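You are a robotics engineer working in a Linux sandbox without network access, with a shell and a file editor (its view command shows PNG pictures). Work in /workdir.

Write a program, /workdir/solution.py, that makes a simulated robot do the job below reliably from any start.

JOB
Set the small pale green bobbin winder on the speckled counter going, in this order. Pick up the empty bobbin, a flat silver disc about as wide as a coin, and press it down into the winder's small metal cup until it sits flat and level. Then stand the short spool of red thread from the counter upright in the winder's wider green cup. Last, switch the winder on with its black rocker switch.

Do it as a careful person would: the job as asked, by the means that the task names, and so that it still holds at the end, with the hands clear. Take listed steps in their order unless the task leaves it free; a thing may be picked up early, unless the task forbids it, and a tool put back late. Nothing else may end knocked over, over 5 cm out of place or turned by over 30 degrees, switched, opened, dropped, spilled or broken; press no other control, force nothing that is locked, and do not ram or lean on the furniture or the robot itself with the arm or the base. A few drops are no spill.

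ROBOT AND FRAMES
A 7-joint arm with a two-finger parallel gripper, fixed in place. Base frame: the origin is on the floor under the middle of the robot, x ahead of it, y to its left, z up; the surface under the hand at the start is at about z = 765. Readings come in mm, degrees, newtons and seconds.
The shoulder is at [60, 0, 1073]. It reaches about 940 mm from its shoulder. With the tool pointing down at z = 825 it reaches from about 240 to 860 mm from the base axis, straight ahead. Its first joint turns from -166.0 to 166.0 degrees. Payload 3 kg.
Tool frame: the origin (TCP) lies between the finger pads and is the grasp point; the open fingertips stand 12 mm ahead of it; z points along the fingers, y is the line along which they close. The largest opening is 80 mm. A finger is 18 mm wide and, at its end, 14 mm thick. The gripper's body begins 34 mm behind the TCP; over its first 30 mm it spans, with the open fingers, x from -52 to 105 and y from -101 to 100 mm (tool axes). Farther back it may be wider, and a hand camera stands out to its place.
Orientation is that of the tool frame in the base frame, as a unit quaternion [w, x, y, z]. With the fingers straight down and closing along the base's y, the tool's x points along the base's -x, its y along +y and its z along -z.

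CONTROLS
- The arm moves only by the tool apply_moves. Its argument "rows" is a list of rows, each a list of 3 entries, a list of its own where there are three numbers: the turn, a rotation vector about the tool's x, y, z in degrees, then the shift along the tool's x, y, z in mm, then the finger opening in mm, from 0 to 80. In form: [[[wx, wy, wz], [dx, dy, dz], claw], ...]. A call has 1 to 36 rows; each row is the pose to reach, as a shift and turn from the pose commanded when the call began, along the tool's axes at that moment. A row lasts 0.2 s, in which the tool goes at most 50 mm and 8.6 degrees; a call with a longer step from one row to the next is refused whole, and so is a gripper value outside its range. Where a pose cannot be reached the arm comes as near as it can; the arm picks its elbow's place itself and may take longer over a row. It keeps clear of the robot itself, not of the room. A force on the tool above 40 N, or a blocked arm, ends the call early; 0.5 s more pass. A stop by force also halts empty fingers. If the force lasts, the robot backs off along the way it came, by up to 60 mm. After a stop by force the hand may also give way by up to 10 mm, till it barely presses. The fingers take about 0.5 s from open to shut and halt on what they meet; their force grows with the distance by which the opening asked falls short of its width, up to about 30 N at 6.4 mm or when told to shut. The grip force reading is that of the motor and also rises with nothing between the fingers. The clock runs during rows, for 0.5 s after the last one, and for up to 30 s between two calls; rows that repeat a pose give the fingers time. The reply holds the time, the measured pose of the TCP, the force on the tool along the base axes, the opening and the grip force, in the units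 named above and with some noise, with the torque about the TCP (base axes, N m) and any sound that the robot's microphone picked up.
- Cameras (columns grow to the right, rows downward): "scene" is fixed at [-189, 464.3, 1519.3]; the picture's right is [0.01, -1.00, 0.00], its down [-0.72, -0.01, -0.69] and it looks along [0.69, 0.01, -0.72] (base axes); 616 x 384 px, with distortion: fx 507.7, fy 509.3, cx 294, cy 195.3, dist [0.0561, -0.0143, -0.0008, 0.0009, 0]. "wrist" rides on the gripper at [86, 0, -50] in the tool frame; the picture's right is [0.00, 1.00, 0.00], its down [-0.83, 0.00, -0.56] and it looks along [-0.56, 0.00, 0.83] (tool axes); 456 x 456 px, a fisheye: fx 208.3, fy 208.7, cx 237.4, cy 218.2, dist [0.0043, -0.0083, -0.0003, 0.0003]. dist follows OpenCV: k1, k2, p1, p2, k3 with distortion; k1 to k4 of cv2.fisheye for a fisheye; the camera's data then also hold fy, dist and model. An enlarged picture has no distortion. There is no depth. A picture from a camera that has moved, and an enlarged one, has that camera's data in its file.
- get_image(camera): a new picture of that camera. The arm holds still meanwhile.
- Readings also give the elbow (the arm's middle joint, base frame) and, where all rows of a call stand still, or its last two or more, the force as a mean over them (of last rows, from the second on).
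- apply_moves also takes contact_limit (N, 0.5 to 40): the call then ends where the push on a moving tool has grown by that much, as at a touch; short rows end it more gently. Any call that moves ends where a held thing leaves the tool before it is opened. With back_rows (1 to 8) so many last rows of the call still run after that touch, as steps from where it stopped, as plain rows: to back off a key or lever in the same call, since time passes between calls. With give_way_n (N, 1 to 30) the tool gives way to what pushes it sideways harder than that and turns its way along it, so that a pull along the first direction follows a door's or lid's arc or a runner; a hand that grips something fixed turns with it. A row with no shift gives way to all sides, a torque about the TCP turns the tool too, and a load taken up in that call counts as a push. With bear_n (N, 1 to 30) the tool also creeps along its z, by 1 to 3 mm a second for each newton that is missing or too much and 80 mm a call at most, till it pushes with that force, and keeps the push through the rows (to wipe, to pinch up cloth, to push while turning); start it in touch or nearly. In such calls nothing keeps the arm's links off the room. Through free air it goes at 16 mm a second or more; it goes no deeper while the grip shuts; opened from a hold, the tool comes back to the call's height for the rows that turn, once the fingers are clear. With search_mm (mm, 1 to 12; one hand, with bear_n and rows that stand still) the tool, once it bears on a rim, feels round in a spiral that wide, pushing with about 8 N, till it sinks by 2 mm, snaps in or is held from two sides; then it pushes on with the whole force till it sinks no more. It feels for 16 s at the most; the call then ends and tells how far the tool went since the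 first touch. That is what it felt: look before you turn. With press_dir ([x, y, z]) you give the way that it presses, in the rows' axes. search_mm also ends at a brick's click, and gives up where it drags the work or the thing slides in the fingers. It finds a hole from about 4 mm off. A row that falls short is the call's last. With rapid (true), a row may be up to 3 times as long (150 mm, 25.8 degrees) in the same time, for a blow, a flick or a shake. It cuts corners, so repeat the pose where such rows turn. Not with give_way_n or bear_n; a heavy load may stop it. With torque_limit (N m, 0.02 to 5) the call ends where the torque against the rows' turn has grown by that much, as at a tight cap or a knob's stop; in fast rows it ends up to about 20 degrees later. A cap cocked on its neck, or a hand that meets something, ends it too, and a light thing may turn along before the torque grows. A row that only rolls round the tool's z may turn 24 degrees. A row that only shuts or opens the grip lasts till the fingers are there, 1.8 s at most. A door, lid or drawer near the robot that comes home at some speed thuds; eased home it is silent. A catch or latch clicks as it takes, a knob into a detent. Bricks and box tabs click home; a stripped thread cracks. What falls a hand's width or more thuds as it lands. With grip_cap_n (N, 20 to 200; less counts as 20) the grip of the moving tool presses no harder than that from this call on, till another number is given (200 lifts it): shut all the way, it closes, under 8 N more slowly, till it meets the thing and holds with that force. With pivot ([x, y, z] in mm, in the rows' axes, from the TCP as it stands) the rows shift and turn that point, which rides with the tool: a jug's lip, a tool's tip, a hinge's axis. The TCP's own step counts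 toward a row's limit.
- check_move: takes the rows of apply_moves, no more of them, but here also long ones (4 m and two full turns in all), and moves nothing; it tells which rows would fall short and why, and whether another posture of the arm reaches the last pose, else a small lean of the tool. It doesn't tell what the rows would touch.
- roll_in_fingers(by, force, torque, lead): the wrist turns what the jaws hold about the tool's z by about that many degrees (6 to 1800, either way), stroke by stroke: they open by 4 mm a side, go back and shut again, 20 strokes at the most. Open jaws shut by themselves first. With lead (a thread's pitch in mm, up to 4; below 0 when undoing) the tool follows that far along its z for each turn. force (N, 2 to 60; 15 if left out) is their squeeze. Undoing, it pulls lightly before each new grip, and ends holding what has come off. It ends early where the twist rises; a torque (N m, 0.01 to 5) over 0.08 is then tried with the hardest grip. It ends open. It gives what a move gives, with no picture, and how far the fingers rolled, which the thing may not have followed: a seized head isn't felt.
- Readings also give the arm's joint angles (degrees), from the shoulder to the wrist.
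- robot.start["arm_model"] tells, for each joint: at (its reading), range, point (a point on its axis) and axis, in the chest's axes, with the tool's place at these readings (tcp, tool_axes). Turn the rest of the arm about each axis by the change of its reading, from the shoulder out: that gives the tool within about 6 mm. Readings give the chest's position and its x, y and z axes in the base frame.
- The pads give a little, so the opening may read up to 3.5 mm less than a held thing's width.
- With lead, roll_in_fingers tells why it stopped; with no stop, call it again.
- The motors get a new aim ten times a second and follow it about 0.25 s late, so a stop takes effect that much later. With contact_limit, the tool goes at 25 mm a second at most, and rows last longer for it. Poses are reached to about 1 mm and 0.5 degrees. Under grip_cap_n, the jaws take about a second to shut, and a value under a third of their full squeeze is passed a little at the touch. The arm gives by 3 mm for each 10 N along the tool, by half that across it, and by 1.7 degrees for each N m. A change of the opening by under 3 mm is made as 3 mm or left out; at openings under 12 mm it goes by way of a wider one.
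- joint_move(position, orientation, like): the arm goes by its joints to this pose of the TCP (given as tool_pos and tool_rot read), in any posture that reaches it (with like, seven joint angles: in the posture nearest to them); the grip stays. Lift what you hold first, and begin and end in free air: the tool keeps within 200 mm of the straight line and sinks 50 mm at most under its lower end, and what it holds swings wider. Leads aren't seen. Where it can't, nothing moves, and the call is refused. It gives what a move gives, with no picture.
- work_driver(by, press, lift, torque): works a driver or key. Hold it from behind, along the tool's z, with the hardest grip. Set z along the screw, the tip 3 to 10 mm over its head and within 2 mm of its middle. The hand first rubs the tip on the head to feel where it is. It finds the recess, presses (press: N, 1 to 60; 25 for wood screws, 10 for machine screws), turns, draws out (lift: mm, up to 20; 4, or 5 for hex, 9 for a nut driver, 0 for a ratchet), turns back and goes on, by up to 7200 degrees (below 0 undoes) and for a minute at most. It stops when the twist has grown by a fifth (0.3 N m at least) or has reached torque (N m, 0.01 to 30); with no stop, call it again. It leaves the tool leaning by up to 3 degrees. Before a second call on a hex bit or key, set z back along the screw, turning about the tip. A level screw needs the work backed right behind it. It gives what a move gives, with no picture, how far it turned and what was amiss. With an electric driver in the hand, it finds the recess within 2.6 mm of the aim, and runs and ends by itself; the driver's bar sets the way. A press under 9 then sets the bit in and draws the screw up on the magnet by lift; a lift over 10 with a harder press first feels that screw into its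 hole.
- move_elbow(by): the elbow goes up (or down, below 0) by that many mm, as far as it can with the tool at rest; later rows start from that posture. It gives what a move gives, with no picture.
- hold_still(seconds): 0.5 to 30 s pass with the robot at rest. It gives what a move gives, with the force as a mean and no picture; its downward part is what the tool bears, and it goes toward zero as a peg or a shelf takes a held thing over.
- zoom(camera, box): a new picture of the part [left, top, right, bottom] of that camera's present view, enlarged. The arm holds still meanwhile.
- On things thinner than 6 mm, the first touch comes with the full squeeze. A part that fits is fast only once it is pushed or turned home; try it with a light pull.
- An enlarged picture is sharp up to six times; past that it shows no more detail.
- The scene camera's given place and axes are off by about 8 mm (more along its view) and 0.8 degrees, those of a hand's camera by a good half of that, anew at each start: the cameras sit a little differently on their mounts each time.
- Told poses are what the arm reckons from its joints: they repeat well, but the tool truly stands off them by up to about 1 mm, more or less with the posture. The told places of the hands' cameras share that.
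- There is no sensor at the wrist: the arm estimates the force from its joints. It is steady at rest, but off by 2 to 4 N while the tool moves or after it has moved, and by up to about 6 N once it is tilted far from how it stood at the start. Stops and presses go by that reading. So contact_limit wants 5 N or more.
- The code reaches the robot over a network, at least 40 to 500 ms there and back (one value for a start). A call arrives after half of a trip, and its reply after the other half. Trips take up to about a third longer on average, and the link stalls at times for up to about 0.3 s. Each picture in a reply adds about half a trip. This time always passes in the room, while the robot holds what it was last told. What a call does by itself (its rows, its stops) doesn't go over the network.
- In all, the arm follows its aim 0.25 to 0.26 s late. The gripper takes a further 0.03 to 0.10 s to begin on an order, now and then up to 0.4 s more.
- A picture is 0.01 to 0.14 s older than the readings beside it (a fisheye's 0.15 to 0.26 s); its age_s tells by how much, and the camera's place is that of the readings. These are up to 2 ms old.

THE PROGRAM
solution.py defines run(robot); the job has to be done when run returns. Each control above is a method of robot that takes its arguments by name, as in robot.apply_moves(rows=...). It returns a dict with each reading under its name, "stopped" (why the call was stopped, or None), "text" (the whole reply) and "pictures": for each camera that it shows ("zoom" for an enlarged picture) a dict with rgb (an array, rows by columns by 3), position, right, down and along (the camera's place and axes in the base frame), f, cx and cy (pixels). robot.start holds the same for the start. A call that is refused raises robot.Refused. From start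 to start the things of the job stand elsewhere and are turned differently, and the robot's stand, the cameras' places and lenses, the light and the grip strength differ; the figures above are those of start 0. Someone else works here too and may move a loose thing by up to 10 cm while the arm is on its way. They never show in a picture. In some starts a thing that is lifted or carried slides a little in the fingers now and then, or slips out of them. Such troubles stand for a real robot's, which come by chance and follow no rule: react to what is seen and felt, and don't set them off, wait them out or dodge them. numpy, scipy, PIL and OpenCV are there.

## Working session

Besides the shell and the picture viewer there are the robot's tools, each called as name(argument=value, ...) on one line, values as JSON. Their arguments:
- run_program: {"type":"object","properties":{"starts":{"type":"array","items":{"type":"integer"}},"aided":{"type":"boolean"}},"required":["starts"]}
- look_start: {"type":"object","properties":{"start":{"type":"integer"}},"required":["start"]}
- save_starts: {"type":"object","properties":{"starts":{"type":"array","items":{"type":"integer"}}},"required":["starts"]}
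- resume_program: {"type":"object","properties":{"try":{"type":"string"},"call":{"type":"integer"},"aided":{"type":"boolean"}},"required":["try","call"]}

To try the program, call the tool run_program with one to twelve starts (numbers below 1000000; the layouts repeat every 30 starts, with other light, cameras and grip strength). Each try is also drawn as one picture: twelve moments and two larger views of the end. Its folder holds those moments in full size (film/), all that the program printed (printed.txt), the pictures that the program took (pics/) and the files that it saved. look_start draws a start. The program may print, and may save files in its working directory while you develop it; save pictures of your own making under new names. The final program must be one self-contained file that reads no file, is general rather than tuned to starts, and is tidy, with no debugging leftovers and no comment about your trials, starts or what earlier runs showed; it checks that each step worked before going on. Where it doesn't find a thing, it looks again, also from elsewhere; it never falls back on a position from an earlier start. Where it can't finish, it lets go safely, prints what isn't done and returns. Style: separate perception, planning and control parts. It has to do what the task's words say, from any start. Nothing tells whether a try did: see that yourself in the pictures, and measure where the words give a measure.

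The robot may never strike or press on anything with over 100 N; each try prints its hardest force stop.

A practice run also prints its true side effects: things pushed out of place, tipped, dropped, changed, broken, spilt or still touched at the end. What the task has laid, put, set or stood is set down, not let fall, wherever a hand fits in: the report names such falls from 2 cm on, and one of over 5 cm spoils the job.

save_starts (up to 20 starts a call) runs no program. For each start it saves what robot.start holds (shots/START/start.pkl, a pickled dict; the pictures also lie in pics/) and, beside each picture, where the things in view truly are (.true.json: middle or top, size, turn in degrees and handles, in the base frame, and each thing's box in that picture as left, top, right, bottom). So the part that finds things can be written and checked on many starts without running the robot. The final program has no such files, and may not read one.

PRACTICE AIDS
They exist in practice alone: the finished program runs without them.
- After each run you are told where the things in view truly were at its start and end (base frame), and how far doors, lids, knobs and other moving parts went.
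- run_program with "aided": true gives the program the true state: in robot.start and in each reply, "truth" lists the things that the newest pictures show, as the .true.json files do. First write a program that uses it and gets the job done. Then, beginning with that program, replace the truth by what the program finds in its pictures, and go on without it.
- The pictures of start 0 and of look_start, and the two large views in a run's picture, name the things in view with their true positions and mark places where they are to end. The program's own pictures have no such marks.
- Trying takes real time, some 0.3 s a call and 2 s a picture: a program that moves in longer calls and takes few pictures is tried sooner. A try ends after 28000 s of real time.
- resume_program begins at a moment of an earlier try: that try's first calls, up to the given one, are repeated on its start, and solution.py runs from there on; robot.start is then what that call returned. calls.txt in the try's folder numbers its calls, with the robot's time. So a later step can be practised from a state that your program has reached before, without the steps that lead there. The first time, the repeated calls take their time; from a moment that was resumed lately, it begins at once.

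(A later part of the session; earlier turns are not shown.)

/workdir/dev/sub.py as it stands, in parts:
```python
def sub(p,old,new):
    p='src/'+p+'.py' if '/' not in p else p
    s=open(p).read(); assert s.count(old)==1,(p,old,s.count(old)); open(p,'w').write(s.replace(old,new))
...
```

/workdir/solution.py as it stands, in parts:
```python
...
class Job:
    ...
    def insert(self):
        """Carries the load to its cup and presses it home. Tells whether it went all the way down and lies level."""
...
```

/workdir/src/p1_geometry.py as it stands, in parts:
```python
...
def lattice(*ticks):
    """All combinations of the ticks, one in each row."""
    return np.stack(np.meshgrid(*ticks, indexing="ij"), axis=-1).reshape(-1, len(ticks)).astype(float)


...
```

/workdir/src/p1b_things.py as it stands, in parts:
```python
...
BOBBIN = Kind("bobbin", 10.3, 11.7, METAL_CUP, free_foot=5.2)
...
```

```bash
cd /workdir && ls && cat build.sh && wc -l src/*.py && cat src/p3b_planner.py
```

```text
build.sh
dev
m0.png
m1.png
m2.png
m3.png
m4.png
old
pics
runs
shots
solution.py
src
start0
tab.py
tab2.py
v.png
#!/bin/sh
cd /workdir; cat src/p*.py > solution.py; [ "$1" = final ] || cat dev/trace.py "$@" >> solution.py; python -c "import ast;ast.parse(open('solution.py').read())" && wc -l solution.py
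   19 src/p0_head.py
   99 src/p1_geometry.py
   81 src/p1b_things.py
   89 src/p2a_view.py
  140 src/p2b_find.py
  250 src/p2c_spool.py
  149 src/p2d_eyes.py
  204 src/p3_planning.py
  282 src/p3b_planner.py
  117 src/p4_control.py
  333 src/p5_task.py
 1763 total


@dataclass(frozen=True, eq=False)
class Plan:
    """A working pose, the direction from which the hand enters it, and the route to where that begins."""
    pose: Pose
    way_out: np.ndarray
    route: list
    opening: float
    cost: float


@dataclass(frozen=True, eq=False)
class Stance:
    """How the arm might stand, to plan from there."""
    pose: Pose
    joints: np.ndarray
    width: float


class Planner:
    """Chooses hand poses and routes that keep the hand, its load and the forearm off the things around.

    A load is a Thing in the tool's frame.
    """
    WIDE_GAP, SAFE_GAP, LEAST_GAP = 25.0, 12.0, 4.0
    HOVER, STAND_OFF, OVER_RIM, OVER_COUNTER = 52.0, 62.0, 16.0, 20.0
    EASY_PITCH, PITCHES_AT_CUP = 20.0, (-12.0, 45.0)

    def __init__(self, arm, model, world):
        self.arm, self.model, self.world = arm, model, world

    def yaws_at(self, p, through=None, step=10.0):
        """Headings of the hand that the last joint allows at a place, spaced so that the given one is among them."""
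        facing = 180.0 + heading(p - self.model.shoulder)
        yaws = (self.world.winder.yaw if through is None else through) + np.arange(-720.0, 721.0, step)
        return yaws[(facing - 115 < yaws) & (yaws < facing + 215)]

    def facing_winder(self, p, turned=0.0):
        """The heading that has the camera toward the back of the winder."""
        return self.yaws_at(p)[-1] - 60 + wrap(self.world.winder.yaw + 90 - self.yaws_at(p)[-1] + 60) + turned

    def high_at(self, bearing):
        """A pose at that bearing from the shoulder, well over all that stands on the counter."""
        return Pose(at_height(self.model.shoulder + level(bearing) * 450, COUNTER_Z + 435), 120.0 + bearing)

    def suits_cup(self, pitch):
        return self.PITCHES_AT_CUP[0] <= pitch <= self.PITCHES_AT_CUP[1]

    def crowding(self, clear):
        return max(0.0, self.WIDE_GAP - clear) + 3 * max(0.0, self.SAFE_GAP - clear)

    def strain(self, joints, poses, clear):
        """The cost of the arm's postures and of the gaps along the poses (None if it won't do), and the last joints."""
        end, forearm, room = self.model.follow(joints, poses)
        for solid in self.world.solids():
            clear = min(clear, (solid.distance(forearm[..., :3]) - forearm[..., 3]).min())
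        if room < 2.0 or clear < self.LEAST_GAP:
            return None, end
        twisted_elbow, straight_wrist = max(0.0, abs(end[2]) - 45.0), max(0.0, 18.0 - end[5])
        return self.crowding(clear) + 1.5 * max(0.0, 12.0 - room) + 0.6 * (twisted_elbow + straight_wrist), end

    def detours(self, start, goal):
        yield []
        middle = start.towards(goal, 0.5)
        for side in (70, -70):
            yield [middle.shifted(level(heading(goal.p - start.p) + 90) * side)]
        for spot in ((30, -230), (40, -130), (-40, -300)):
            hub = at_height(self.world.winder.to_base((*spot, 0)), max(start.p[2], goal.p[2]))
            yield [replace(middle, p=hub)]
            yield [replace(start, p=hub), replace(goal, p=hub)]

    def routes(self, goal, opening, load=None):
        """Yields (cost, poses, last joints) for ways to the goal that rise over what is in between, but no higher."""
        start, balls = self.arm.pose, np.vstack([HAND_BALLS, finger_balls(opening)])
        solids, margin = self.world.solids(), self.WIDE_GAP
        if load is not None:
            balls = np.vstack([balls, np.pad(load.surface(), ((0, 0), (0, 1)))])
            solids, margin = self.world.solids(load.kind), self.OVER_RIM
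        at_ends = [gap(balls, [start, goal], [solid]).min() for solid in solids]
        if gap(balls, [goal], solids)[0] < 0:
            return
        for vias in self.detours(start, goal):
            line = [start] + steps_through([start, *vias, goal], 16.0, 7.0)
            if load is not None:
                line = [replace(pose, p=at_height(pose.p, min(start.p[2], goal.p[2]))) for pose in line]
            points, lifts, index = riding(balls, line), np.zeros(len(line)), np.arange(len(line))
            lifts[[0, -1]] = start.p[2] - line[0].p[2], goal.p[2] - line[-1].p[2]
            for _ in range(2):
                lifts += np.max([solid.lift_to_clear(points + UP * lifts[:, None, None],
                                                     balls[:, 3] + np.clip(end - 1.0, 1.0, margin)).max(axis=1)
                                 for solid, end in zip(solids, at_ends)], axis=0)
                lifts = (lifts - 12.0 * np.maximum(abs(index[:, None] - index) - 1, 0)).max(axis=1)
            path = [start, *(pose.shifted(UP * lift) for pose, lift in zip(line, lifts)), goal]
            steps = steps_through(path, 25.0, 10.0)
            clear = min(gap(balls, steps, [solid]).min() + max(0.0, margin - end)
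                        for solid, end in zip(solids, at_ends))
            cost, joints = self.strain(self.arm.joints, steps, clear + self.WIDE_GAP - margin)
            if cost is not None and clear > margin - 8.0:
                length = sum(np.linalg.norm(b.p - a.p) for a, b in zip(path, path[1:]))
                cost += 0.04 * (length - np.linalg.norm(goal.p - start.p))
                cost += (0.02 if load is None else 0.2) * lifts.mean()
                yield cost, path[1:], joints
                if cost < 8.0:
                    return

    def route(self, goal, load=None):
        """The best way to the goal with the fingers as they are, or None."""
        return min(self.routes(goal, self.arm.width, load), key=lambda found: found[0], default=(0, None))[1]

    @staticmethod
    def way_out(pose, slanting):
        return -pose.axes[:, 2] if slanting else UP

    def retreat(self, by):
        """The pose that far straight up or, where something hangs over the hand, back along the fingers."""
        pose, solids = self.arm.pose, self.world.solids(BOBBIN, SPOOL)

        def room(end):
            return min(self.SAFE_GAP, gap(HAND_BALLS, [pose.towards(end, 0.5), end], solids).min())

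        return max((pose.shifted(by * self.way_out(pose, slanting)) for slanting in (False, True)), key=room)

    def choose(self, options, opening, rise, back=0.0, slanting=False, touches=(), load=None, routed=True):
        """The best of (cost, working pose) options. Each is entered from that rise above and that far behind it.

        Where it is slanting, the rise runs along the fingers.
        """
        ignored = [name for name in touches if isinstance(name, Kind)] + ([load.kind] if load else [])

        def station(pose, up, away):
            return pose.shifted(self.way_out(pose, slanting) * up * rise - level(pose.yaw) * away * back)

        gaps = np.full(len(options), np.inf)
        for up, away in ((0, 0), (0.5, 0), (1, 0), (1, 0.5), (1, 1))[:5 if back else 3]:
            free = np.flatnonzero(gaps >= self.LEAST_GAP)
            if not len(free):
                return None
            poses = [station(options[k][1], up, away) for k in free]
            hand = gap(HAND_BALLS, poses, self.world.solids(*ignored))
            fingers = gap(finger_balls(opening), poses, self.world.solids(*ignored, *touches))
            gaps[free] = np.min([gaps[free], hand, fingers + 4.0], axis=0)
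        queue = [(cost + self.crowding(clear), k, 0, None) for k, ((cost, _), clear) in enumerate(zip(options, gaps))
                 if clear >= self.LEAST_GAP]
        heapq.heapify(queue)
        routings = 0
        while queue:
            cost, k, stage, route = heapq.heappop(queue)
            pose = options[k][1]
            way_in = [station(pose, 1, 1), station(pose, 1, 0), pose]
            if stage == (2 if routed else 1):
                return Plan(pose, self.way_out(pose, slanting), route, opening, cost + 10)
            if stage == 0:
                near = self.model.follow(self.arm.joints, self.arm.pose.steps_to(way_in[0], 60.0, 20.0))[0]
                found = [(0.0, None, near)]
            else:
                routings += 1
                found = self.routes(way_in[0], opening, load) if routings <= 12 else []
            for effort, route, joints in sorted(found, key=lambda way: way[0]):
                strain = self.strain(joints, steps_through(way_in, 25.0, 10.0), gaps[k])[0]
                if strain is not None:
                    heapq.heappush(queue, (options[k][0] + strain + 0.2 * effort - 10 * stage, k, stage + 1, route))
                    break
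        return None

    def elbow_swing(self, hub, make_plan, cost):
        """Joint angles at the hub with the elbow swung aside so that make_plan gets under that cost; or None."""
        joints, best = self.model.follow(self.arm.joints, self.arm.pose.steps_to(hub, 25.0, 10.0))[0], None
        for third in (25.0, 45.0, 0.0, -30.0):
            swung = self.model.swung(joints, hub, third)
            plan = make_plan(Planner(Stance(hub, swung, self.arm.width), self.model, self.world))
            if plan is not None and plan.cost < cost:
                cost, best = plan.cost - 5.0, swung
        return best

    @staticmethod
    def grasp_styles(thing):
        """Yields (opening, angle step, offsets ahead, aside and up, slants), for ever less room round the thing."""
        width, higher = 2 * thing.kind.radius, 0.15 * thing.kind.height * abs(thing.axis[2])
        yield width + 22, 10, np.zeros((1, 3)), (False,)
        yield width + 12, 5, np.zeros((1, 3)), (False, True)
        yield width + 12, 5, lattice((-5, 0, 5), (0,), (0, higher)), (False, True)
        if thing.kind is BOBBIN and thing.tilt < 5:  # The nearer finger slides it to the middle of the hand.
            yield 80.0, 5, lattice((0,), (-24, 24), (0, higher)), (False, True)

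    def grasp(self, thing, tried=()):
        """A grasp across the thing, best unlike the poses that were tried on it before."""
        def repeats(pose):
            return sum(len(pose.steps_to(other, 7.0, 15.0)) == 1 for other in tried if apart(pose.p, other.p) < 7.0)

        grips = self.grips_on_end if abs(thing.axis[2]) > 0.978 else self.grips_on_side
        for opening, step, offsets, slants in self.grasp_styles(thing):
            options = [(cost + abs(offset[0]) + 8 * (offset[2] > 0), pose.shifted(turn(UP * pose.yaw) @ offset))
                       for cost, pose in grips(thing, step) for offset in offsets]
            options = [(cost + 12 * repeats(pose), pose) for cost, pose in options]
            plans = [self.choose(options, opening, self.HOVER, slanting=slanting, touches=(thing.kind, "counter"))
                     for slanting in slants]
            if any(plans):
                return min(filter(None, plans), key=lambda plan: plan.cost)
        return None

    def grips_on_end(self, thing, step):
        """Grips on a thing that stands. One that stands on its head is taken so that it can be laid over."""
        options, wanted = [], self.EASY_PITCH if thing.axis[2] > 0 else 50.0
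        pitches = range(-10, 41, 10) if step == 10 else range(-35, 66, 5)
        for yaw, pitch in itertools.product(self.yaws_at(thing.centre, step=step), pitches):
            z = thing.lowest + thing.kind.free_foot + tip_drop(pitch)
            tcp = at_height(thing.centre + level(yaw) * 0.075 * pitch, z)
            cost = 1.1 * abs(pitch - wanted) + 0.05 * abs(yaw - self.facing_winder(tcp, -30))
            options.append((cost + 30 * (not self.suits_cup(pitch)), Pose(tcp, yaw, pitch)))
        return options

    def grips_on_side(self, thing, step, only_righting=False):
        """Grips on a thing that lies or leans, best such that the hand can then pitch it upright."""
        kind, options = thing.kind, []
        yaws = self.yaws_at(thing.centre, heading(thing.axis), 180.0)
        for yaw, pitch in itertools.product(yaws, range(-10, 51, step)):
            lean = thing.lean(yaw)
            lean -= 180.0 * (kind is BOBBIN and lean > 60)
            left = abs(pitch - lean - np.clip(pitch - lean, -30.0, 45.0))
            tcp = thing.centre + thing.axis * (10.0 if kind is SPOOL and left < kind.safe_lean else 0.0)
            pose = Pose(at_height(tcp, max(tcp[2], thing.lowest + 3.0 + tip_drop(pitch))), yaw, pitch)
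            if left < kind.safe_lean:
                options.append((0.5 * left, pose))
            elif not only_righting and (kind is SPOOL or pitch < 25):
                options.append((80 + abs(pitch - 10), pose))
        return options

    @staticmethod
    def upright_pitch(load):
        return -load.carried_by(Pose(np.zeros(3), 0.0)).lean(0.0)

    def seat(self, load, yaw, pitch):
        """The pose at which the load's foot is on the floor of its cup."""
        cup, pose = load.kind.cup, Pose(np.zeros(3), yaw, pitch)
        return pose.shifted(self.world.winder.to_base(cup.at(cup.floor)) - load.carried_by(pose).foot)

    def insertion(self, load):
        cup, pitch = load.kind.cup, self.upright_pitch(load)
        if not self.suits_cup(pitch):
            return None
        place = self.world.winder.to_base(cup.at(cup.floor))
        options = [(0.15 * abs(yaw - self.facing_winder(place)), self.seat(load, yaw, pitch))
                   for yaw in self.yaws_at(place)]
        return self.choose(options, load.kind.opening, cup.rim - cup.floor + self.OVER_RIM, self.STAND_OFF,
                           touches=("winder",), load=load)

    def set_down(self, load):
        """A free place on the counter: upright if the hand can do that, else lying so that the next grasp can."""
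        kind, upright = load.kind, self.upright_pitch(load)
        pitches = np.arange(-30.0, 46.0, 5.0)
        stands = abs(pitches - upright).min() < kind.safe_lean
        off = abs(pitches - upright) if stands else abs(abs(wrap(pitches - upright)) - 90)
        choices = [(off[k], pitches[k]) for k in np.argsort(off)[:5] if not stands or off[k] < kind.safe_lean]
        spots = self.world.winder.to_base(lattice(range(-80, 140, 35), range(-330, -110, 35), (10,)))
        room = np.min([solid.distance(spots) for solid in self.world.solids(kind, "counter")], axis=0)
        for k in np.argsort(0.15 * np.linalg.norm(spots - self.arm.pose.p, axis=1) - np.minimum(room, 90))[:8]:
            options = []
            for yaw in self.yaws_at(spots[k], step=20.0):
                if stands or self.can_be_righted(load.carried_by(Pose(spots[k], yaw, choices[0][1]))):
                    for cost, pitch in choices:
                        lowest = min(load.carried_by(Pose(np.zeros(3), yaw, pitch)).lowest, -tip_drop(pitch))
                        options.append((cost + 0.05 * abs(yaw - self.arm.pose.yaw),
                                        Pose(at_height(spots[k], COUNTER_Z - lowest), yaw, pitch)))
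            plan = self.choose(options, kind.opening, self.OVER_COUNTER, touches=("counter",), load=load)
            if plan is not None:
                return plan
        return None

    def can_be_righted(self, thing):
        """Whether, once it lies on the counter with its present heading, a grip can stand it up."""
        lying = Thing(thing.kind, at_height(thing.centre, COUNTER_Z + thing.kind.radius), level(heading(thing.axis)))
        return self.choose(self.grips_on_side(lying, 10, only_righting=True), 2 * thing.kind.radius + 22, self.HOVER,
                           touches=(thing.kind, "counter"), routed=False) is not None

    def switch_press(self):
        """A pose with the shut fingertips' lowest edge on the rocker's "I" end."""
        place = self.world.winder.to_base(ROCKER_ON_END)
        options = [(cost + 0.15 * abs(yaw - self.facing_winder(place)),
                    Pose(place + UP * tip_drop(pitch) + level(yaw) * (4.3 if pitch == 20 else 1.8), yaw, pitch))
                   for yaw in self.yaws_at(place) for cost, pitch in ((0, 20), (10, 30))]
        return self.choose(options, 0.0, 25.0, touches=("winder",))
```

```bash
cd /workdir && cat src/p5_task.py
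```

```text
# ======================================================================================================
# The job
# ======================================================================================================

class Unfinished(Exception):
    """A step that could not be done, with the reason."""


class Job:
    """The steps of the job, each checked before the next."""
    # Places to look from, in the winder's frame: position, turn from facing the winder's back, pitch.
    HIGH_VIEWS = (((20, -270, 345), -180, 10), ((20, -250, 345), -90, 0), ((20, -210, 345), 0, 20))
    TOP_VIEW = ((22, -68, 150), 0, 20)
    LOW_VIEWS = (((20, -200, 170), -70, 10), TOP_VIEW)
    SEARCH_VIEWS = (((20, -300, 270), 0, 20), ((20, -200, 250), -170, 10), ((60, -170, 220), -80, 20),
                    ((30, -10, 170), 0, 20), ((-20, -260, 200), -130, 20))
    FRONT_VIEW = ((10, -210, 150), 0, 30)
    HUB = (35, -190, 210)
    CARRY_SPEED, MOST_ROUNDS = 100.0, 14
    ORDER = (BOBBIN, SPOOL)

    def __init__(self, robot):
        self.arm = Arm(robot)
        self.eyes = Eyes(robot, self.arm)
        self.world = World(Frame(self.arm.position))
        self.planner = Planner(self.arm, ArmModel(robot.start), self.world)
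        self.held, self.grasps = None, []

    # ---- getting about

    def travel(self, goal):
        if len(self.arm.pose.steps_to(goal, 3.0, 1.0)) == 1:
            return True
        route = self.planner.route(goal)
        return route is not None and self.arm.follow(route)

    def get_round_mast(self):
        """Where the mast of the robot's stand bars the arm's way to the front, takes it there the other way round."""
        arm, high_at = self.arm, self.planner.high_at
        bearing = heading(arm.position - self.planner.model.shoulder)
        side = np.sign(bearing)
        if abs(bearing) < 90 or arm.can_follow([replace(arm.pose, p=at_height(high_at(side * 60).p, arm.position[2]))]):
            return
        for back in np.arange(abs(bearing) + 10, 225, 20):
            arm.follow([high_at(side * back)])
            for front in -side * np.arange(0, 80, 15):
                if back > 165 and arm.go_by_joints(high_at(front), (front, -20, 0, 125, 0, 75, 60)):
                    arm.follow([high_at(0)])
                    return
        raise Unfinished("the arm cannot get past the mast of its stand")

    def go_look(self, place, turned, pitch):
        p = self.world.winder.to_base(place)
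        return self.travel(Pose(p, self.planner.facing_winder(p, turned), pitch))

    def with_good_elbow(self, make_plan):
        """A plan for the empty hand. Where there is none or only a cramped one, the elbow is first swung aside."""
        plan, p = make_plan(self.planner), self.world.winder.to_base(self.HUB)
        hub = Pose(p, self.planner.facing_winder(p, -60), 10)
        for cramped in (30.0, np.inf, np.inf):
            if plan is not None and plan.cost < cramped:
                break
            joints = self.planner.elbow_swing(hub, make_plan, np.inf if plan is None else plan.cost - 12.0)
            if joints is None:
                break
            if self.travel(hub):
                self.arm.swing_elbow(joints)
            plan = make_plan(self.planner)
        return plan

    def carry(self, route):
        return self.arm.follow(route, self.CARRY_SPEED) and self.arm.holds(self.held.kind)

    # ---- finding things

    def spot_winder(self):
        """The winder's frame to a few cm: from the fixed camera, else from the hand, turned in a half circle."""
        winder = self.eyes.rough_winder("scene") or self.eyes.rough_winder("wrist")
        for bearing in (0, 30, 60, -30, -60):
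            if winder is None:
                self.arm.follow([Pose(at_height(level(bearing) * 430, COUNTER_Z + 345), 180.0 + bearing, 10.0)])
                winder = self.eyes.rough_winder("wrist") or self.eyes.rough_winder("scene")
        if winder is None:
            raise Unfinished("the winder is not in sight")
        return winder

    def survey(self):
        """Finds the winder and what stands around it, and calibrates the hand's camera on the way."""
        world, eyes = self.world, self.eyes
        self.arm.rise(max(0.0, COUNTER_Z + 345 - self.arm.position[2]))
        self.get_round_mast()
        world.winder = self.spot_winder()
        pictures = []
        for views in (self.HIGH_VIEWS, self.LOW_VIEWS):
            for view in views:
                if self.go_look(*view):
                    pictures.append(eyes.picture())
                    winder, score = find_winder(eyes.view(pictures[-1]))
                    world.winder = winder if score > 1.2 else world.winder
            eyes.mount = calibrate(pictures, world.winder)
            if eyes.mount is None:
                raise Unfinished("the hand's camera could not be calibrated")
            self.note_appliances(pictures)
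        self.measure_winder()
        self.note_appliances(pictures)
        for picture in pictures:
            self.note_spools(eyes.view(picture))

    def note_appliances(self, pictures):
        views, near = [self.eyes.view(picture) for picture in pictures[2::-1]], self.world.winder.origin

        def first_seen(*mark):
            places = (find_landmark(view, *mark, near) for view in views)
            return next((place for place in places if place is not None), None)

        self.world.place_appliances(handwheel=first_seen(PINK, 220, (1500, 16000)),
                                    button=first_seen(ORANGE, 95, (180, 700)))

    def note_spools(self, view):
        for spool in self.eyes.standing_spools(view, self.world):
            known = self.world.things.get(spool.kind)
            if known is None or apart(known.centre, spool.centre) > 12:
                self.world.things[spool.kind] = spool

    def measure_winder(self):
        for place in (self.TOP_VIEW[0], (25, -110, 140), (0, -60, 170)):
            winder = self.eyes.exact_winder() if self.go_look(place, 0, 20) else None
            if winder is not None:
                self.world.winder = winder
                return
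        raise Unfinished("the winder's cups are not in sight")

    def look_into_cup(self, kind):
        """The thing if it is in or on its cup, seen from above."""
        place = self.world.winder.to_base(kind.cup.at(kind.cup.floor + kind.height / 2))
        return self.eyes.inspect(kind, place, self.world, 22) if self.go_look(*self.TOP_VIEW) else None

    def looks_for(self, kind):
        """Yields what each look shows of the thing: at its cup, all over the counter, then close by. Twice over."""
        middle = self.world.winder.to_base((20, -180, 0))
        for _ in range(2):
            yield self.look_into_cup(kind)
            for view in self.SEARCH_VIEWS:
                if self.go_look(*view):
                    yield self.eyes.scan(kind, self.world, middle, 300)
            if kind is BOBBIN:
                yield from map(self.examine, self.eyes.take_hints())

    def examine(self, place):
        """Looks for the bobbin at a place from close by and from several sides."""
        p = at_height(place, max(place[2] + 85, COUNTER_Z + 100))
        for turned in (-10, -70, -130):
            if self.travel(Pose(p, self.planner.facing_winder(p, turned))):
                bobbin = self.eyes.inspect(BOBBIN, place, self.world, 15)
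                if bobbin is not None:
                    return bobbin
        return None

    def look_again(self, kind, near):
        """Renews what is known of the thing: at that place, else around it. Forgets it if it isn't there."""
        thing = self.eyes.inspect(kind, near, self.world) or self.eyes.scan(kind, self.world, near, 125)
        self.world.note(kind, thing)
        return thing

    # ---- handling things

    def load(self, kind):
        """Takes the thing up anew from wherever it is, until the hand has put it home and it is seen to stand there."""
        world, sightings = self.world, filter(None, self.looks_for(kind))
        for _ in range(self.MOST_ROUNDS):
            thing = world.things.get(kind) or next(sightings, None)
            if thing is None:
                raise Unfinished(f"the {kind.name} is nowhere in sight where the hand can take it")
            world.note(kind, thing)
            if self.pick_up(thing):
                # It isn't known how deep a bobbin from the cup sits in the fingers, so it goes by way of the counter.
                went_home = not (kind is BOBBIN and world.at_cup(METAL_CUP, thing.centre)) and self.insert()
                if not went_home and self.arm.holds(kind):
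                    self.set_down()
                self.let_go()
                if went_home and world.seats(world.things.get(kind)):
                    return
                sightings = filter(None, self.looks_for(kind))
        raise Unfinished(f"the {kind.name} did not get into its cup")

    def pick_up(self, thing):
        arm, kind = self.arm, thing.kind
        plan = self.with_good_elbow(lambda planner: planner.grasp(thing, self.grasps))
        if plan is None:
            self.world.note(kind, None)
            return False
        self.grasps.append(plan.pose)
        arm.opening = plan.opening
        if not arm.follow(plan.route):
            return False
        self.note_spools(self.eyes.look())
        seen = self.look_again(kind, thing.centre)
        if seen is None or np.linalg.norm(seen.centre - thing.centre) > 7 or seen.axis @ thing.axis < 0.99:
            return False
        grasp = plan.pose.shifted(seen.centre - thing.centre)
        arm.follow([grasp.shifted(plan.way_out * 35), grasp], 60.0, contact_limit=8)
        if abs(arm.position[2] - grasp.p[2]) < 4:
            arm.grip(0)
        self.held = seen.seen_from(arm.measured_pose)
        if arm.opening == 0:
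            self.held = replace(self.held, centre=self.held.centre * (1, 0, 1))
        lifted = arm.pose.shifted(plan.way_out * self.planner.OVER_COUNTER / plan.way_out[2])
        if arm.opening == 0 and arm.holds(kind) and self.carry([lifted]):
            self.world.note(kind, None)
            return True
        self.let_go()
        return False

    def check_load(self):
        """Looks at the load. Tells whether it still sits in the fingers much as it did."""
        before, now = self.held, self.eyes.load(self.held)
        self.held = now or before
        return now is not None and np.linalg.norm(now.foot - before.foot) < 4.5 and now.axis @ before.axis > 0.996

    def insert(self):
        """Carries the load to its cup and presses it home. Tells whether it went all the way down and lies level."""
        arm, world, kind, cup = self.arm, self.world, self.held.kind, self.held.kind.cup
        depth = cup.rim - cup.floor
        self.check_load()
        for _ in range(5):
            plan = self.planner.insertion(self.held)
            if plan is None or not self.carry(plan.route):
                return False
            rim = self.eyes.cup(world.winder, cup)
            if rim is None:
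                self.measure_winder()
                continue
            world.winder = Frame(world.winder.origin + rim - world.winder.to_base(cup.at(cup.rim)), world.winder.yaw)
            if not self.check_load():
                continue
            seat = self.planner.seat(self.held, plan.pose.yaw, plan.pose.pitch)
            if not self.carry([seat.shifted(UP * (depth + self.planner.OVER_RIM))]):
                return False
            if not self.check_load():
                continue
            seat = self.planner.seat(self.held, plan.pose.yaw, plan.pose.pitch)
            if not self.carry([seat.shifted(UP * (depth + 10)), seat.shifted(UP * (depth + 4))]):
                return False
            arm.trim()
            arm.touch_down(seat.p[2] - 5, 8)
            if not arm.holds(kind):
                return False
            if arm.position[2] - seat.p[2] < 0.6 * depth:
                arm.grip(kind.opening)
                return kind is SPOOL or self.eyes.bobbin_is_level(world.winder)
            if not self.carry([seat.shifted(UP * (depth + self.planner.OVER_RIM))]) or kind is BOBBIN:
                return False
            self.check_load()
        return False

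    def set_down(self):
        """Puts the load on a free part of the counter, from where it can be taken with a better grip."""
        for _ in range(3):
            plan = self.planner.set_down(self.held)
            if plan is None or not self.carry(plan.route) or self.check_load():
                break
        self.lower_load()

    def lower_load(self):
        if self.arm.holds(self.held.kind):
            foot = min(self.held.carried_by(self.arm.pose).surface(), key=lambda point: point[2])
            clear = max(0.0, foot[2] - self.world.support(foot) - 20)
            self.arm.follow([self.arm.pose.shifted(-UP * clear)], 25.0, contact_limit=6)
            self.arm.touch_down(self.arm.pose.p[2] - (foot[2] - clear - COUNTER_Z) - 5, 6)

    def let_go(self):
        """Opens the fingers, rises clear and looks where the thing is now."""
        thing, self.held = self.held.carried_by(self.arm.pose), None
        self.arm.grip(max(self.arm.opening, thing.kind.opening))
        self.arm.follow([self.planner.retreat(58)], 120.0)
        self.world.note(thing.kind, thing)
        self.eyes.hints.clear()
        support = self.world.support(thing.centre)
        expected = at_height(thing.centre, min(thing.centre[2], support + thing.kind.height / 2))
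        seen = self.look_again(thing.kind, expected)
        if seen and seen.kind is BOBBIN and self.world.at_cup(METAL_CUP, seen.centre) and not self.world.seats(seen):
            self.world.note(BOBBIN, None)

    def count_seated(self):
        """How many of the things, taken in the job's order, are seen to stand in their cups."""
        for count, kind in enumerate(self.ORDER):
            self.world.note(kind, self.look_into_cup(kind))
            if not self.world.seats(self.world.things.get(kind)):
                return count
        return len(self.ORDER)

    def switch_on(self):
        arm = self.arm
        arm.grip(0)
        for force in (10, 18, 30):
            plan = self.with_good_elbow(Planner.switch_press)
            if plan is not None and arm.follow([*plan.route, plan.pose.shifted(UP * 5)]):
                arm.touch_down(plan.pose.p[2] - 4 - force / 2.5, force)
                arm.rise(35)
            if self.go_look(*self.FRONT_VIEW) and self.eyes.lamp(self.world.winder):
                return
        raise Unfinished("the winder's lamp did not light")

    def withdraw(self):
        """Sets down what is still in the hand and takes the hand clear."""
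        if self.held is not None:
            self.set_down()
            self.let_go()
        self.go_look(*self.SEARCH_VIEWS[0])


def run(robot):
    job = Job(robot)
    to_do = ["seat the bobbin in the metal cup", "stand the red spool in the green cup", "switch the winder on"]
    done = 0
    try:
        job.survey()
        for _ in range(3):
            for kind in job.ORDER[done:]:
                job.load(kind)
                done += 1
            done = job.count_seated()
            if done == len(job.ORDER):
                break
        else:
            raise Unfinished(f"the {job.ORDER[done].name} does not stay in its cup")
        job.switch_on()
        print("Done: the bobbin and the spool are in their cups and the winder runs.")
    except (Unfinished, robot.Refused) as reason:
        job.withdraw()
        print(f"Stopped because {reason}. Not done: {'; '.join(to_do[done:])}.")
```

```bash
cd /workdir && cat dev/sub.py && python - <<'E'
import sys
sys.path.insert(0,'dev')
from sub import sub
sub('p3b_planner','''        if thing.kind is BOBBIN and thing.tilt < 5:  # The nearer finger slides it to the middle of the hand.
            yield 80.0, 5, lattice((0,), (-24, 24), (0, higher)), (False, True)
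''','')
sub('p3b_planner','offsets ahead, aside and up, slants','offsets ahead and up, slants')
sub('p3b_planner','pitches = np.arange(-30.0, 46.0, 5.0)','pitches = np.arange(-35.0, 46.0, 5.0)')
sub('p5_task','''        if arm.opening == 0:
            self.held = replace(self.held, centre=self.held.centre * (1, 0, 1))
''','')
E
./build.sh final; awk 'length>120' solution.py; python -m pyflakes solution.py 2>&1 | head; cat src/p0_head.py src/p1_geometry.py src/p1b_things.py src/p4_control.py
```

```text
def sub(p,old,new):
    p='src/'+p+'.py' if '/' not in p else p
    s=open(p).read(); assert s.count(old)==1,(p,old,s.count(old)); open(p,'w').write(s.replace(old,new))
def between(p,a,b,new):
    p='src/'+p+'.py' if '/' not in p else p
    s=open(p).read(); assert s.count(a)==1,(p,a,s.count(a)); i=s.index(a); j=s.index(b,i) if b else len(s); open(p,'w').write(s[:i]+new+s[j:])
1759 solution.py
python3.13: No module named pyflakes
"""Load the bobbin winder and switch it on: bobbin into the metal cup, red spool into the green cup, rocker to "I".

Parts: geometry, perception (pictures -> places), planning (places -> hand poses and routes),
control (poses -> robot calls) and the job itself.  Lengths are in mm, angles in degrees.
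"""
import heapq
import itertools
from dataclasses import dataclass, replace
from functools import cached_property

import cv2
import numpy as np
from scipy.optimize import least_squares, minimize
from scipy.spatial.transform import Rotation

UP = np.array([0.0, 0.0, 1.0])
COUNTER_Z = 765.0
FINGERTIP = 12.0


# ======================================================================================================
# Geometry
# ======================================================================================================

def unit(v):
    return v / np.linalg.norm(v, axis=-1, keepdims=True)


def wrap(angle):
    return (angle + 180.0) % 360.0 - 180.0


def heading(v):
    return float(np.degrees(np.arctan2(v[1], v[0])))


def level(yaw):
    """The horizontal unit vector with that heading."""
    return np.array([np.cos(np.radians(yaw)), np.sin(np.radians(yaw)), 0.0])


def turn(rotvec):
    return cv2.Rodrigues(np.radians(np.asarray(rotvec, float)))[0]


def at_height(p, z):
    return np.array([p[0], p[1], z], float)


def apart(p, q):
    """Horizontal distance."""
    return float(np.hypot(p[0] - q[0], p[1] - q[1]))


class Frame:
    """An upright frame whose origin lies on the counter."""

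    def __init__(self, origin, yaw=0.0):
        self.origin, self.yaw, self.axes = at_height(origin, COUNTER_Z), yaw, turn(UP * yaw)

    def to_base(self, local):
        return self.origin + np.asarray(local, float) @ self.axes.T

    def to_local(self, points):
        return (points - self.origin) @ self.axes


@dataclass(frozen=True, eq=False)
class Pose:
    """A hand pose with the fingers closing horizontally.

    yaw is the heading of the tool's x (the camera's side), not wrapped, so that it follows the last joint.
    pitch leans the fingers from straight down; above zero it lifts the camera's side.
    """
    p: np.ndarray
    yaw: float
    pitch: float = 0.0

    @property
    def axes(self):
        x = level(self.yaw)
        return np.column_stack([x, np.cross(-UP, x), -UP]) @ turn([0.0, self.pitch, 0.0])

    def shifted(self, by):
        return replace(self, p=self.p + by)

    def towards(self, other, part):
        return Pose(self.p + part * (other.p - self.p), self.yaw + part * (other.yaw - self.yaw),
                    self.pitch + part * (other.pitch - self.pitch))

    def steps_to(self, other, shift, angle):
        """Poses from here (left out) to the other pose, at most that shift and angle apart."""
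        swing = np.hypot(other.yaw - self.yaw, other.pitch - self.pitch)
        count = max(1, int(np.ceil(max(np.linalg.norm(other.p - self.p) / shift, swing / angle))))
        return [self.towards(other, k / count) for k in range(1, count + 1)]


def steps_through(poses, shift, angle):
    return [step for a, b in zip(poses, poses[1:]) for step in a.steps_to(b, shift, angle)]


def circles(centres, axes, rings, count):
    """Points on rings, given as (height along the axis, radius), round each centre: (..., ring, point, 3)."""
    across = unit(np.cross(axes, (0.81, 0.53, -0.25)))
    angles = np.linspace(0, 2 * np.pi, count, endpoint=False)
    local = np.array([np.column_stack([r * np.cos(angles), r * np.sin(angles), np.full(count, z)]) for z, r in rings])
    frames = np.stack([across, np.cross(axes, across), axes], axis=-2)
    return centres[..., None, None, :] + local @ frames[..., None, :, :]


def lattice(*ticks):
    """All combinations of the ticks, one in each row."""
    return np.stack(np.meshgrid(*ticks, indexing="ij"), axis=-1).reshape(-1, len(ticks)).astype(float)


def around(reach, step):
    count = int(round(reach / step))
    return np.arange(-count, count + 1) * step


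# ======================================================================================================
# The things of the job
# ======================================================================================================

@dataclass(frozen=True, eq=False)
class Cup:
    """A holder on the winder, in the winder's frame (x to its right, y to its back, z from the counter)."""
    x: float
    y: float
    floor: float
    rim: float
    inner: float
    outer: float

    def at(self, z):
        return np.array([self.x, self.y, z])


@dataclass(frozen=True, eq=False)
class Kind:
    """A round thing: its size, the cup it belongs in, and how much of its foot the fingertips leave free."""
    name: str
    radius: float
    height: float
    cup: Cup = None
    free_foot: float = 0.0

    @property
    def opening(self):
        """How wide the fingers open to let it go."""
        return 2 * self.radius + 14.0

    @property
    def safe_lean(self):
        """From this lean it still settles on its foot when it is let go."""
        return float(np.degrees(np.arctan2(2 * self.radius, self.height))) - 10.0


@dataclass(frozen=True, eq=False)
class Thing:
    """A round thing somewhere; its axis runs from its foot to its top."""
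    kind: Kind
    centre: np.ndarray
    axis: np.ndarray

    @property
    def foot(self):
        return self.centre - self.axis * self.kind.height / 2

    @property
    def tilt(self):
        return float(np.degrees(np.arccos(np.clip(self.axis[2], -1, 1))))

    @property
    def lowest(self):
        return float(self.surface()[:, 2].min())

    def lean(self, yaw):
        """How far its foot is swung toward that heading, in the sense of a hand's pitch."""
        return float(np.degrees(np.arctan2(-self.axis @ level(yaw), self.axis[2])))

    def surface(self):
        half, radius = self.kind.height / 2, self.kind.radius
        return circles(self.centre, self.axis, [(z, radius) for z in (-half, 0, half)], 12).reshape(-1, 3)

    def seen_from(self, pose):
        return replace(self, centre=(self.centre - pose.p) @ pose.axes, axis=self.axis @ pose.axes)

    def carried_by(self, pose):
        return replace(self, centre=pose.p + pose.axes @ self.centre, axis=pose.axes @ self.axis)


METAL_CUP = Cup(38.0, 5.0, floor=46.0, rim=50.0, inner=12.5, outer=14.0)
GREEN_CUP = Cup(-35.0, 10.0, floor=43.0, rim=58.0, inner=16.0, outer=19.0)
BOBBIN = Kind("bobbin", 10.3, 11.7, METAL_CUP, free_foot=5.2)
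SPOOL = Kind("red spool", 14.0, 42.0, GREEN_CUP, free_foot=16.6)
TEAL_SPOOL = Kind("teal spool", 14.0, 42.0)
WINDER_HALF, WINDER_TOP = np.array([65.0, 45.0]), 43.0
ROCKER_ON_END, LAMP = np.array([0.0, -33.0, 52.0]), np.array([40.0, -45.0, 24.0])


# ======================================================================================================
# Control
# ======================================================================================================

class Arm:
    """Turns hand poses into calls, and keeps track of the pose that the robot was last told."""
    ROW_TIME, ROW_TURN, MOST_ROWS = 0.2, 8.0, 34

    def __init__(self, robot):
        self.robot, self.reading = robot, robot.start
        self.opening = round(self.width)
        self.pose = Pose(self.position, self.joints[0] - self.joints[6] + 180.0)
        self.adopt_reading()

    @property
    def position(self):
        return np.array(self.reading["tool_pos"])

    @property
    def joints(self):
        return np.array(self.reading["joint angles"])

    @property
    def width(self):
        return self.reading["gripper_width"]

    @property
    def measured(self):
        return self.position, Rotation.from_quat(np.roll(self.reading["tool_rot"], -1)).as_matrix()

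    @property
    def measured_pose(self):
        p, axes = self.measured
        yaw = self.pose.yaw + wrap(heading(axes[:, 1]) + 90.0 - self.pose.yaw)
        return Pose(p, yaw, float(np.degrees(np.arctan2(axes[:, 2] @ level(yaw), -axes[2, 2]))))

    def holds(self, kind):
        return -4.0 < self.width - 2 * kind.radius < 2.5

    def adopt_reading(self):
        self.pose, self.aim_axes = self.measured_pose, self.measured[1]

    def rows(self, poses):
        return [[np.degrees(Rotation.from_matrix(self.aim_axes.T @ pose.axes).as_rotvec()).tolist(),
                 ((pose.p - self.pose.p) @ self.aim_axes).tolist(), float(self.opening)] for pose in poses]

    def can_follow(self, poses):
        return "short" not in self.robot.check_move(rows=self.rows(poses))["text"]

    def send(self, poses, **guards):
        """One call with a row for each pose. Tells whether it ran to its end."""
        self.reading = self.robot.apply_moves(rows=self.rows(poses), **guards)
        stopped = self.reading["stopped"]
        if stopped:
            poses = sorted(steps_through([self.pose, *poses], 0.25, 0.25),
                           key=lambda pose: -np.linalg.norm(pose.p - self.position))
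        self.pose, self.aim_axes = poses[-1], poses[-1].axes
        short = len(self.pose.steps_to(self.measured_pose, 5.0, 5.0)) > 1
        if short or (stopped and "row's line" not in stopped):
            self.adopt_reading()
        return not (stopped or short)

    def follow(self, path, speed=220.0, **guards):
        """Moves through the poses at that speed. Tells whether it got to the last."""
        fine = steps_through([self.pose, *path], 1.0, 0.4)
        rows, last = [], self.pose
        for pose, after in zip(fine, fine[1:]):
            if (np.linalg.norm(after.p - last.p) > speed * self.ROW_TIME
                    or np.hypot(after.yaw - last.yaw, after.pitch - last.pitch) > self.ROW_TURN):
                rows.append(pose)
                last = pose
        rows.append(fine[-1])
        while rows:
            count = next((k for k, pose in enumerate(rows)
                          if k >= self.MOST_ROWS or abs(pose.yaw - self.pose.yaw) > 150), len(rows))
            chunk, rows = rows[:count], rows[count:]
            if not self.send(chunk if rows else chunk + chunk[-1:], **guards):
                return False
        return True

    def go_by_joints(self, pose, like):
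        """Takes the pose in a posture like these joint angles. Tells whether the robot found a way."""
        orientation = np.roll(Rotation.from_matrix(pose.axes).as_quat(), 1).tolist()
        try:
            self.reading = self.robot.joint_move(position=pose.p.tolist(), orientation=orientation, like=list(like))
        except self.robot.Refused:
            return False
        self.pose = pose
        self.adopt_reading()
        return True

    def swing_elbow(self, joints):
        """Takes a posture near these joint angles, asking for more while it falls short. The hand keeps its pose."""
        before, pose = self.joints, self.measured_pose
        for part in (1.0, 1.5, 2.0, 2.6):
            if (self.joints - before) @ (joints - before) < 0.8 * (joints - before) @ (joints - before):
                self.go_by_joints(pose, before + part * (joints - before))

    def trim(self):
        """Makes up for what the hand stands beside its aim."""
        aim = self.pose.p
        for _ in range(2):
            if apart(aim, self.position) > 0.5:
                self.send([self.pose.shifted(at_height(aim - self.position, 0.0))] * 2)

    def rise(self, by, speed=120.0):
        return self.follow([self.pose.shifted(UP * by)], speed)

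    def touch_down(self, z, force):
        """Lowers the hand slowly until it pushes with about that force or has reached that height."""
        self.follow([replace(self.pose, p=at_height(self.pose.p, z))], 10.0, contact_limit=force)

    def grip(self, opening):
        self.opening = opening
        self.send([self.pose] * 3)
```

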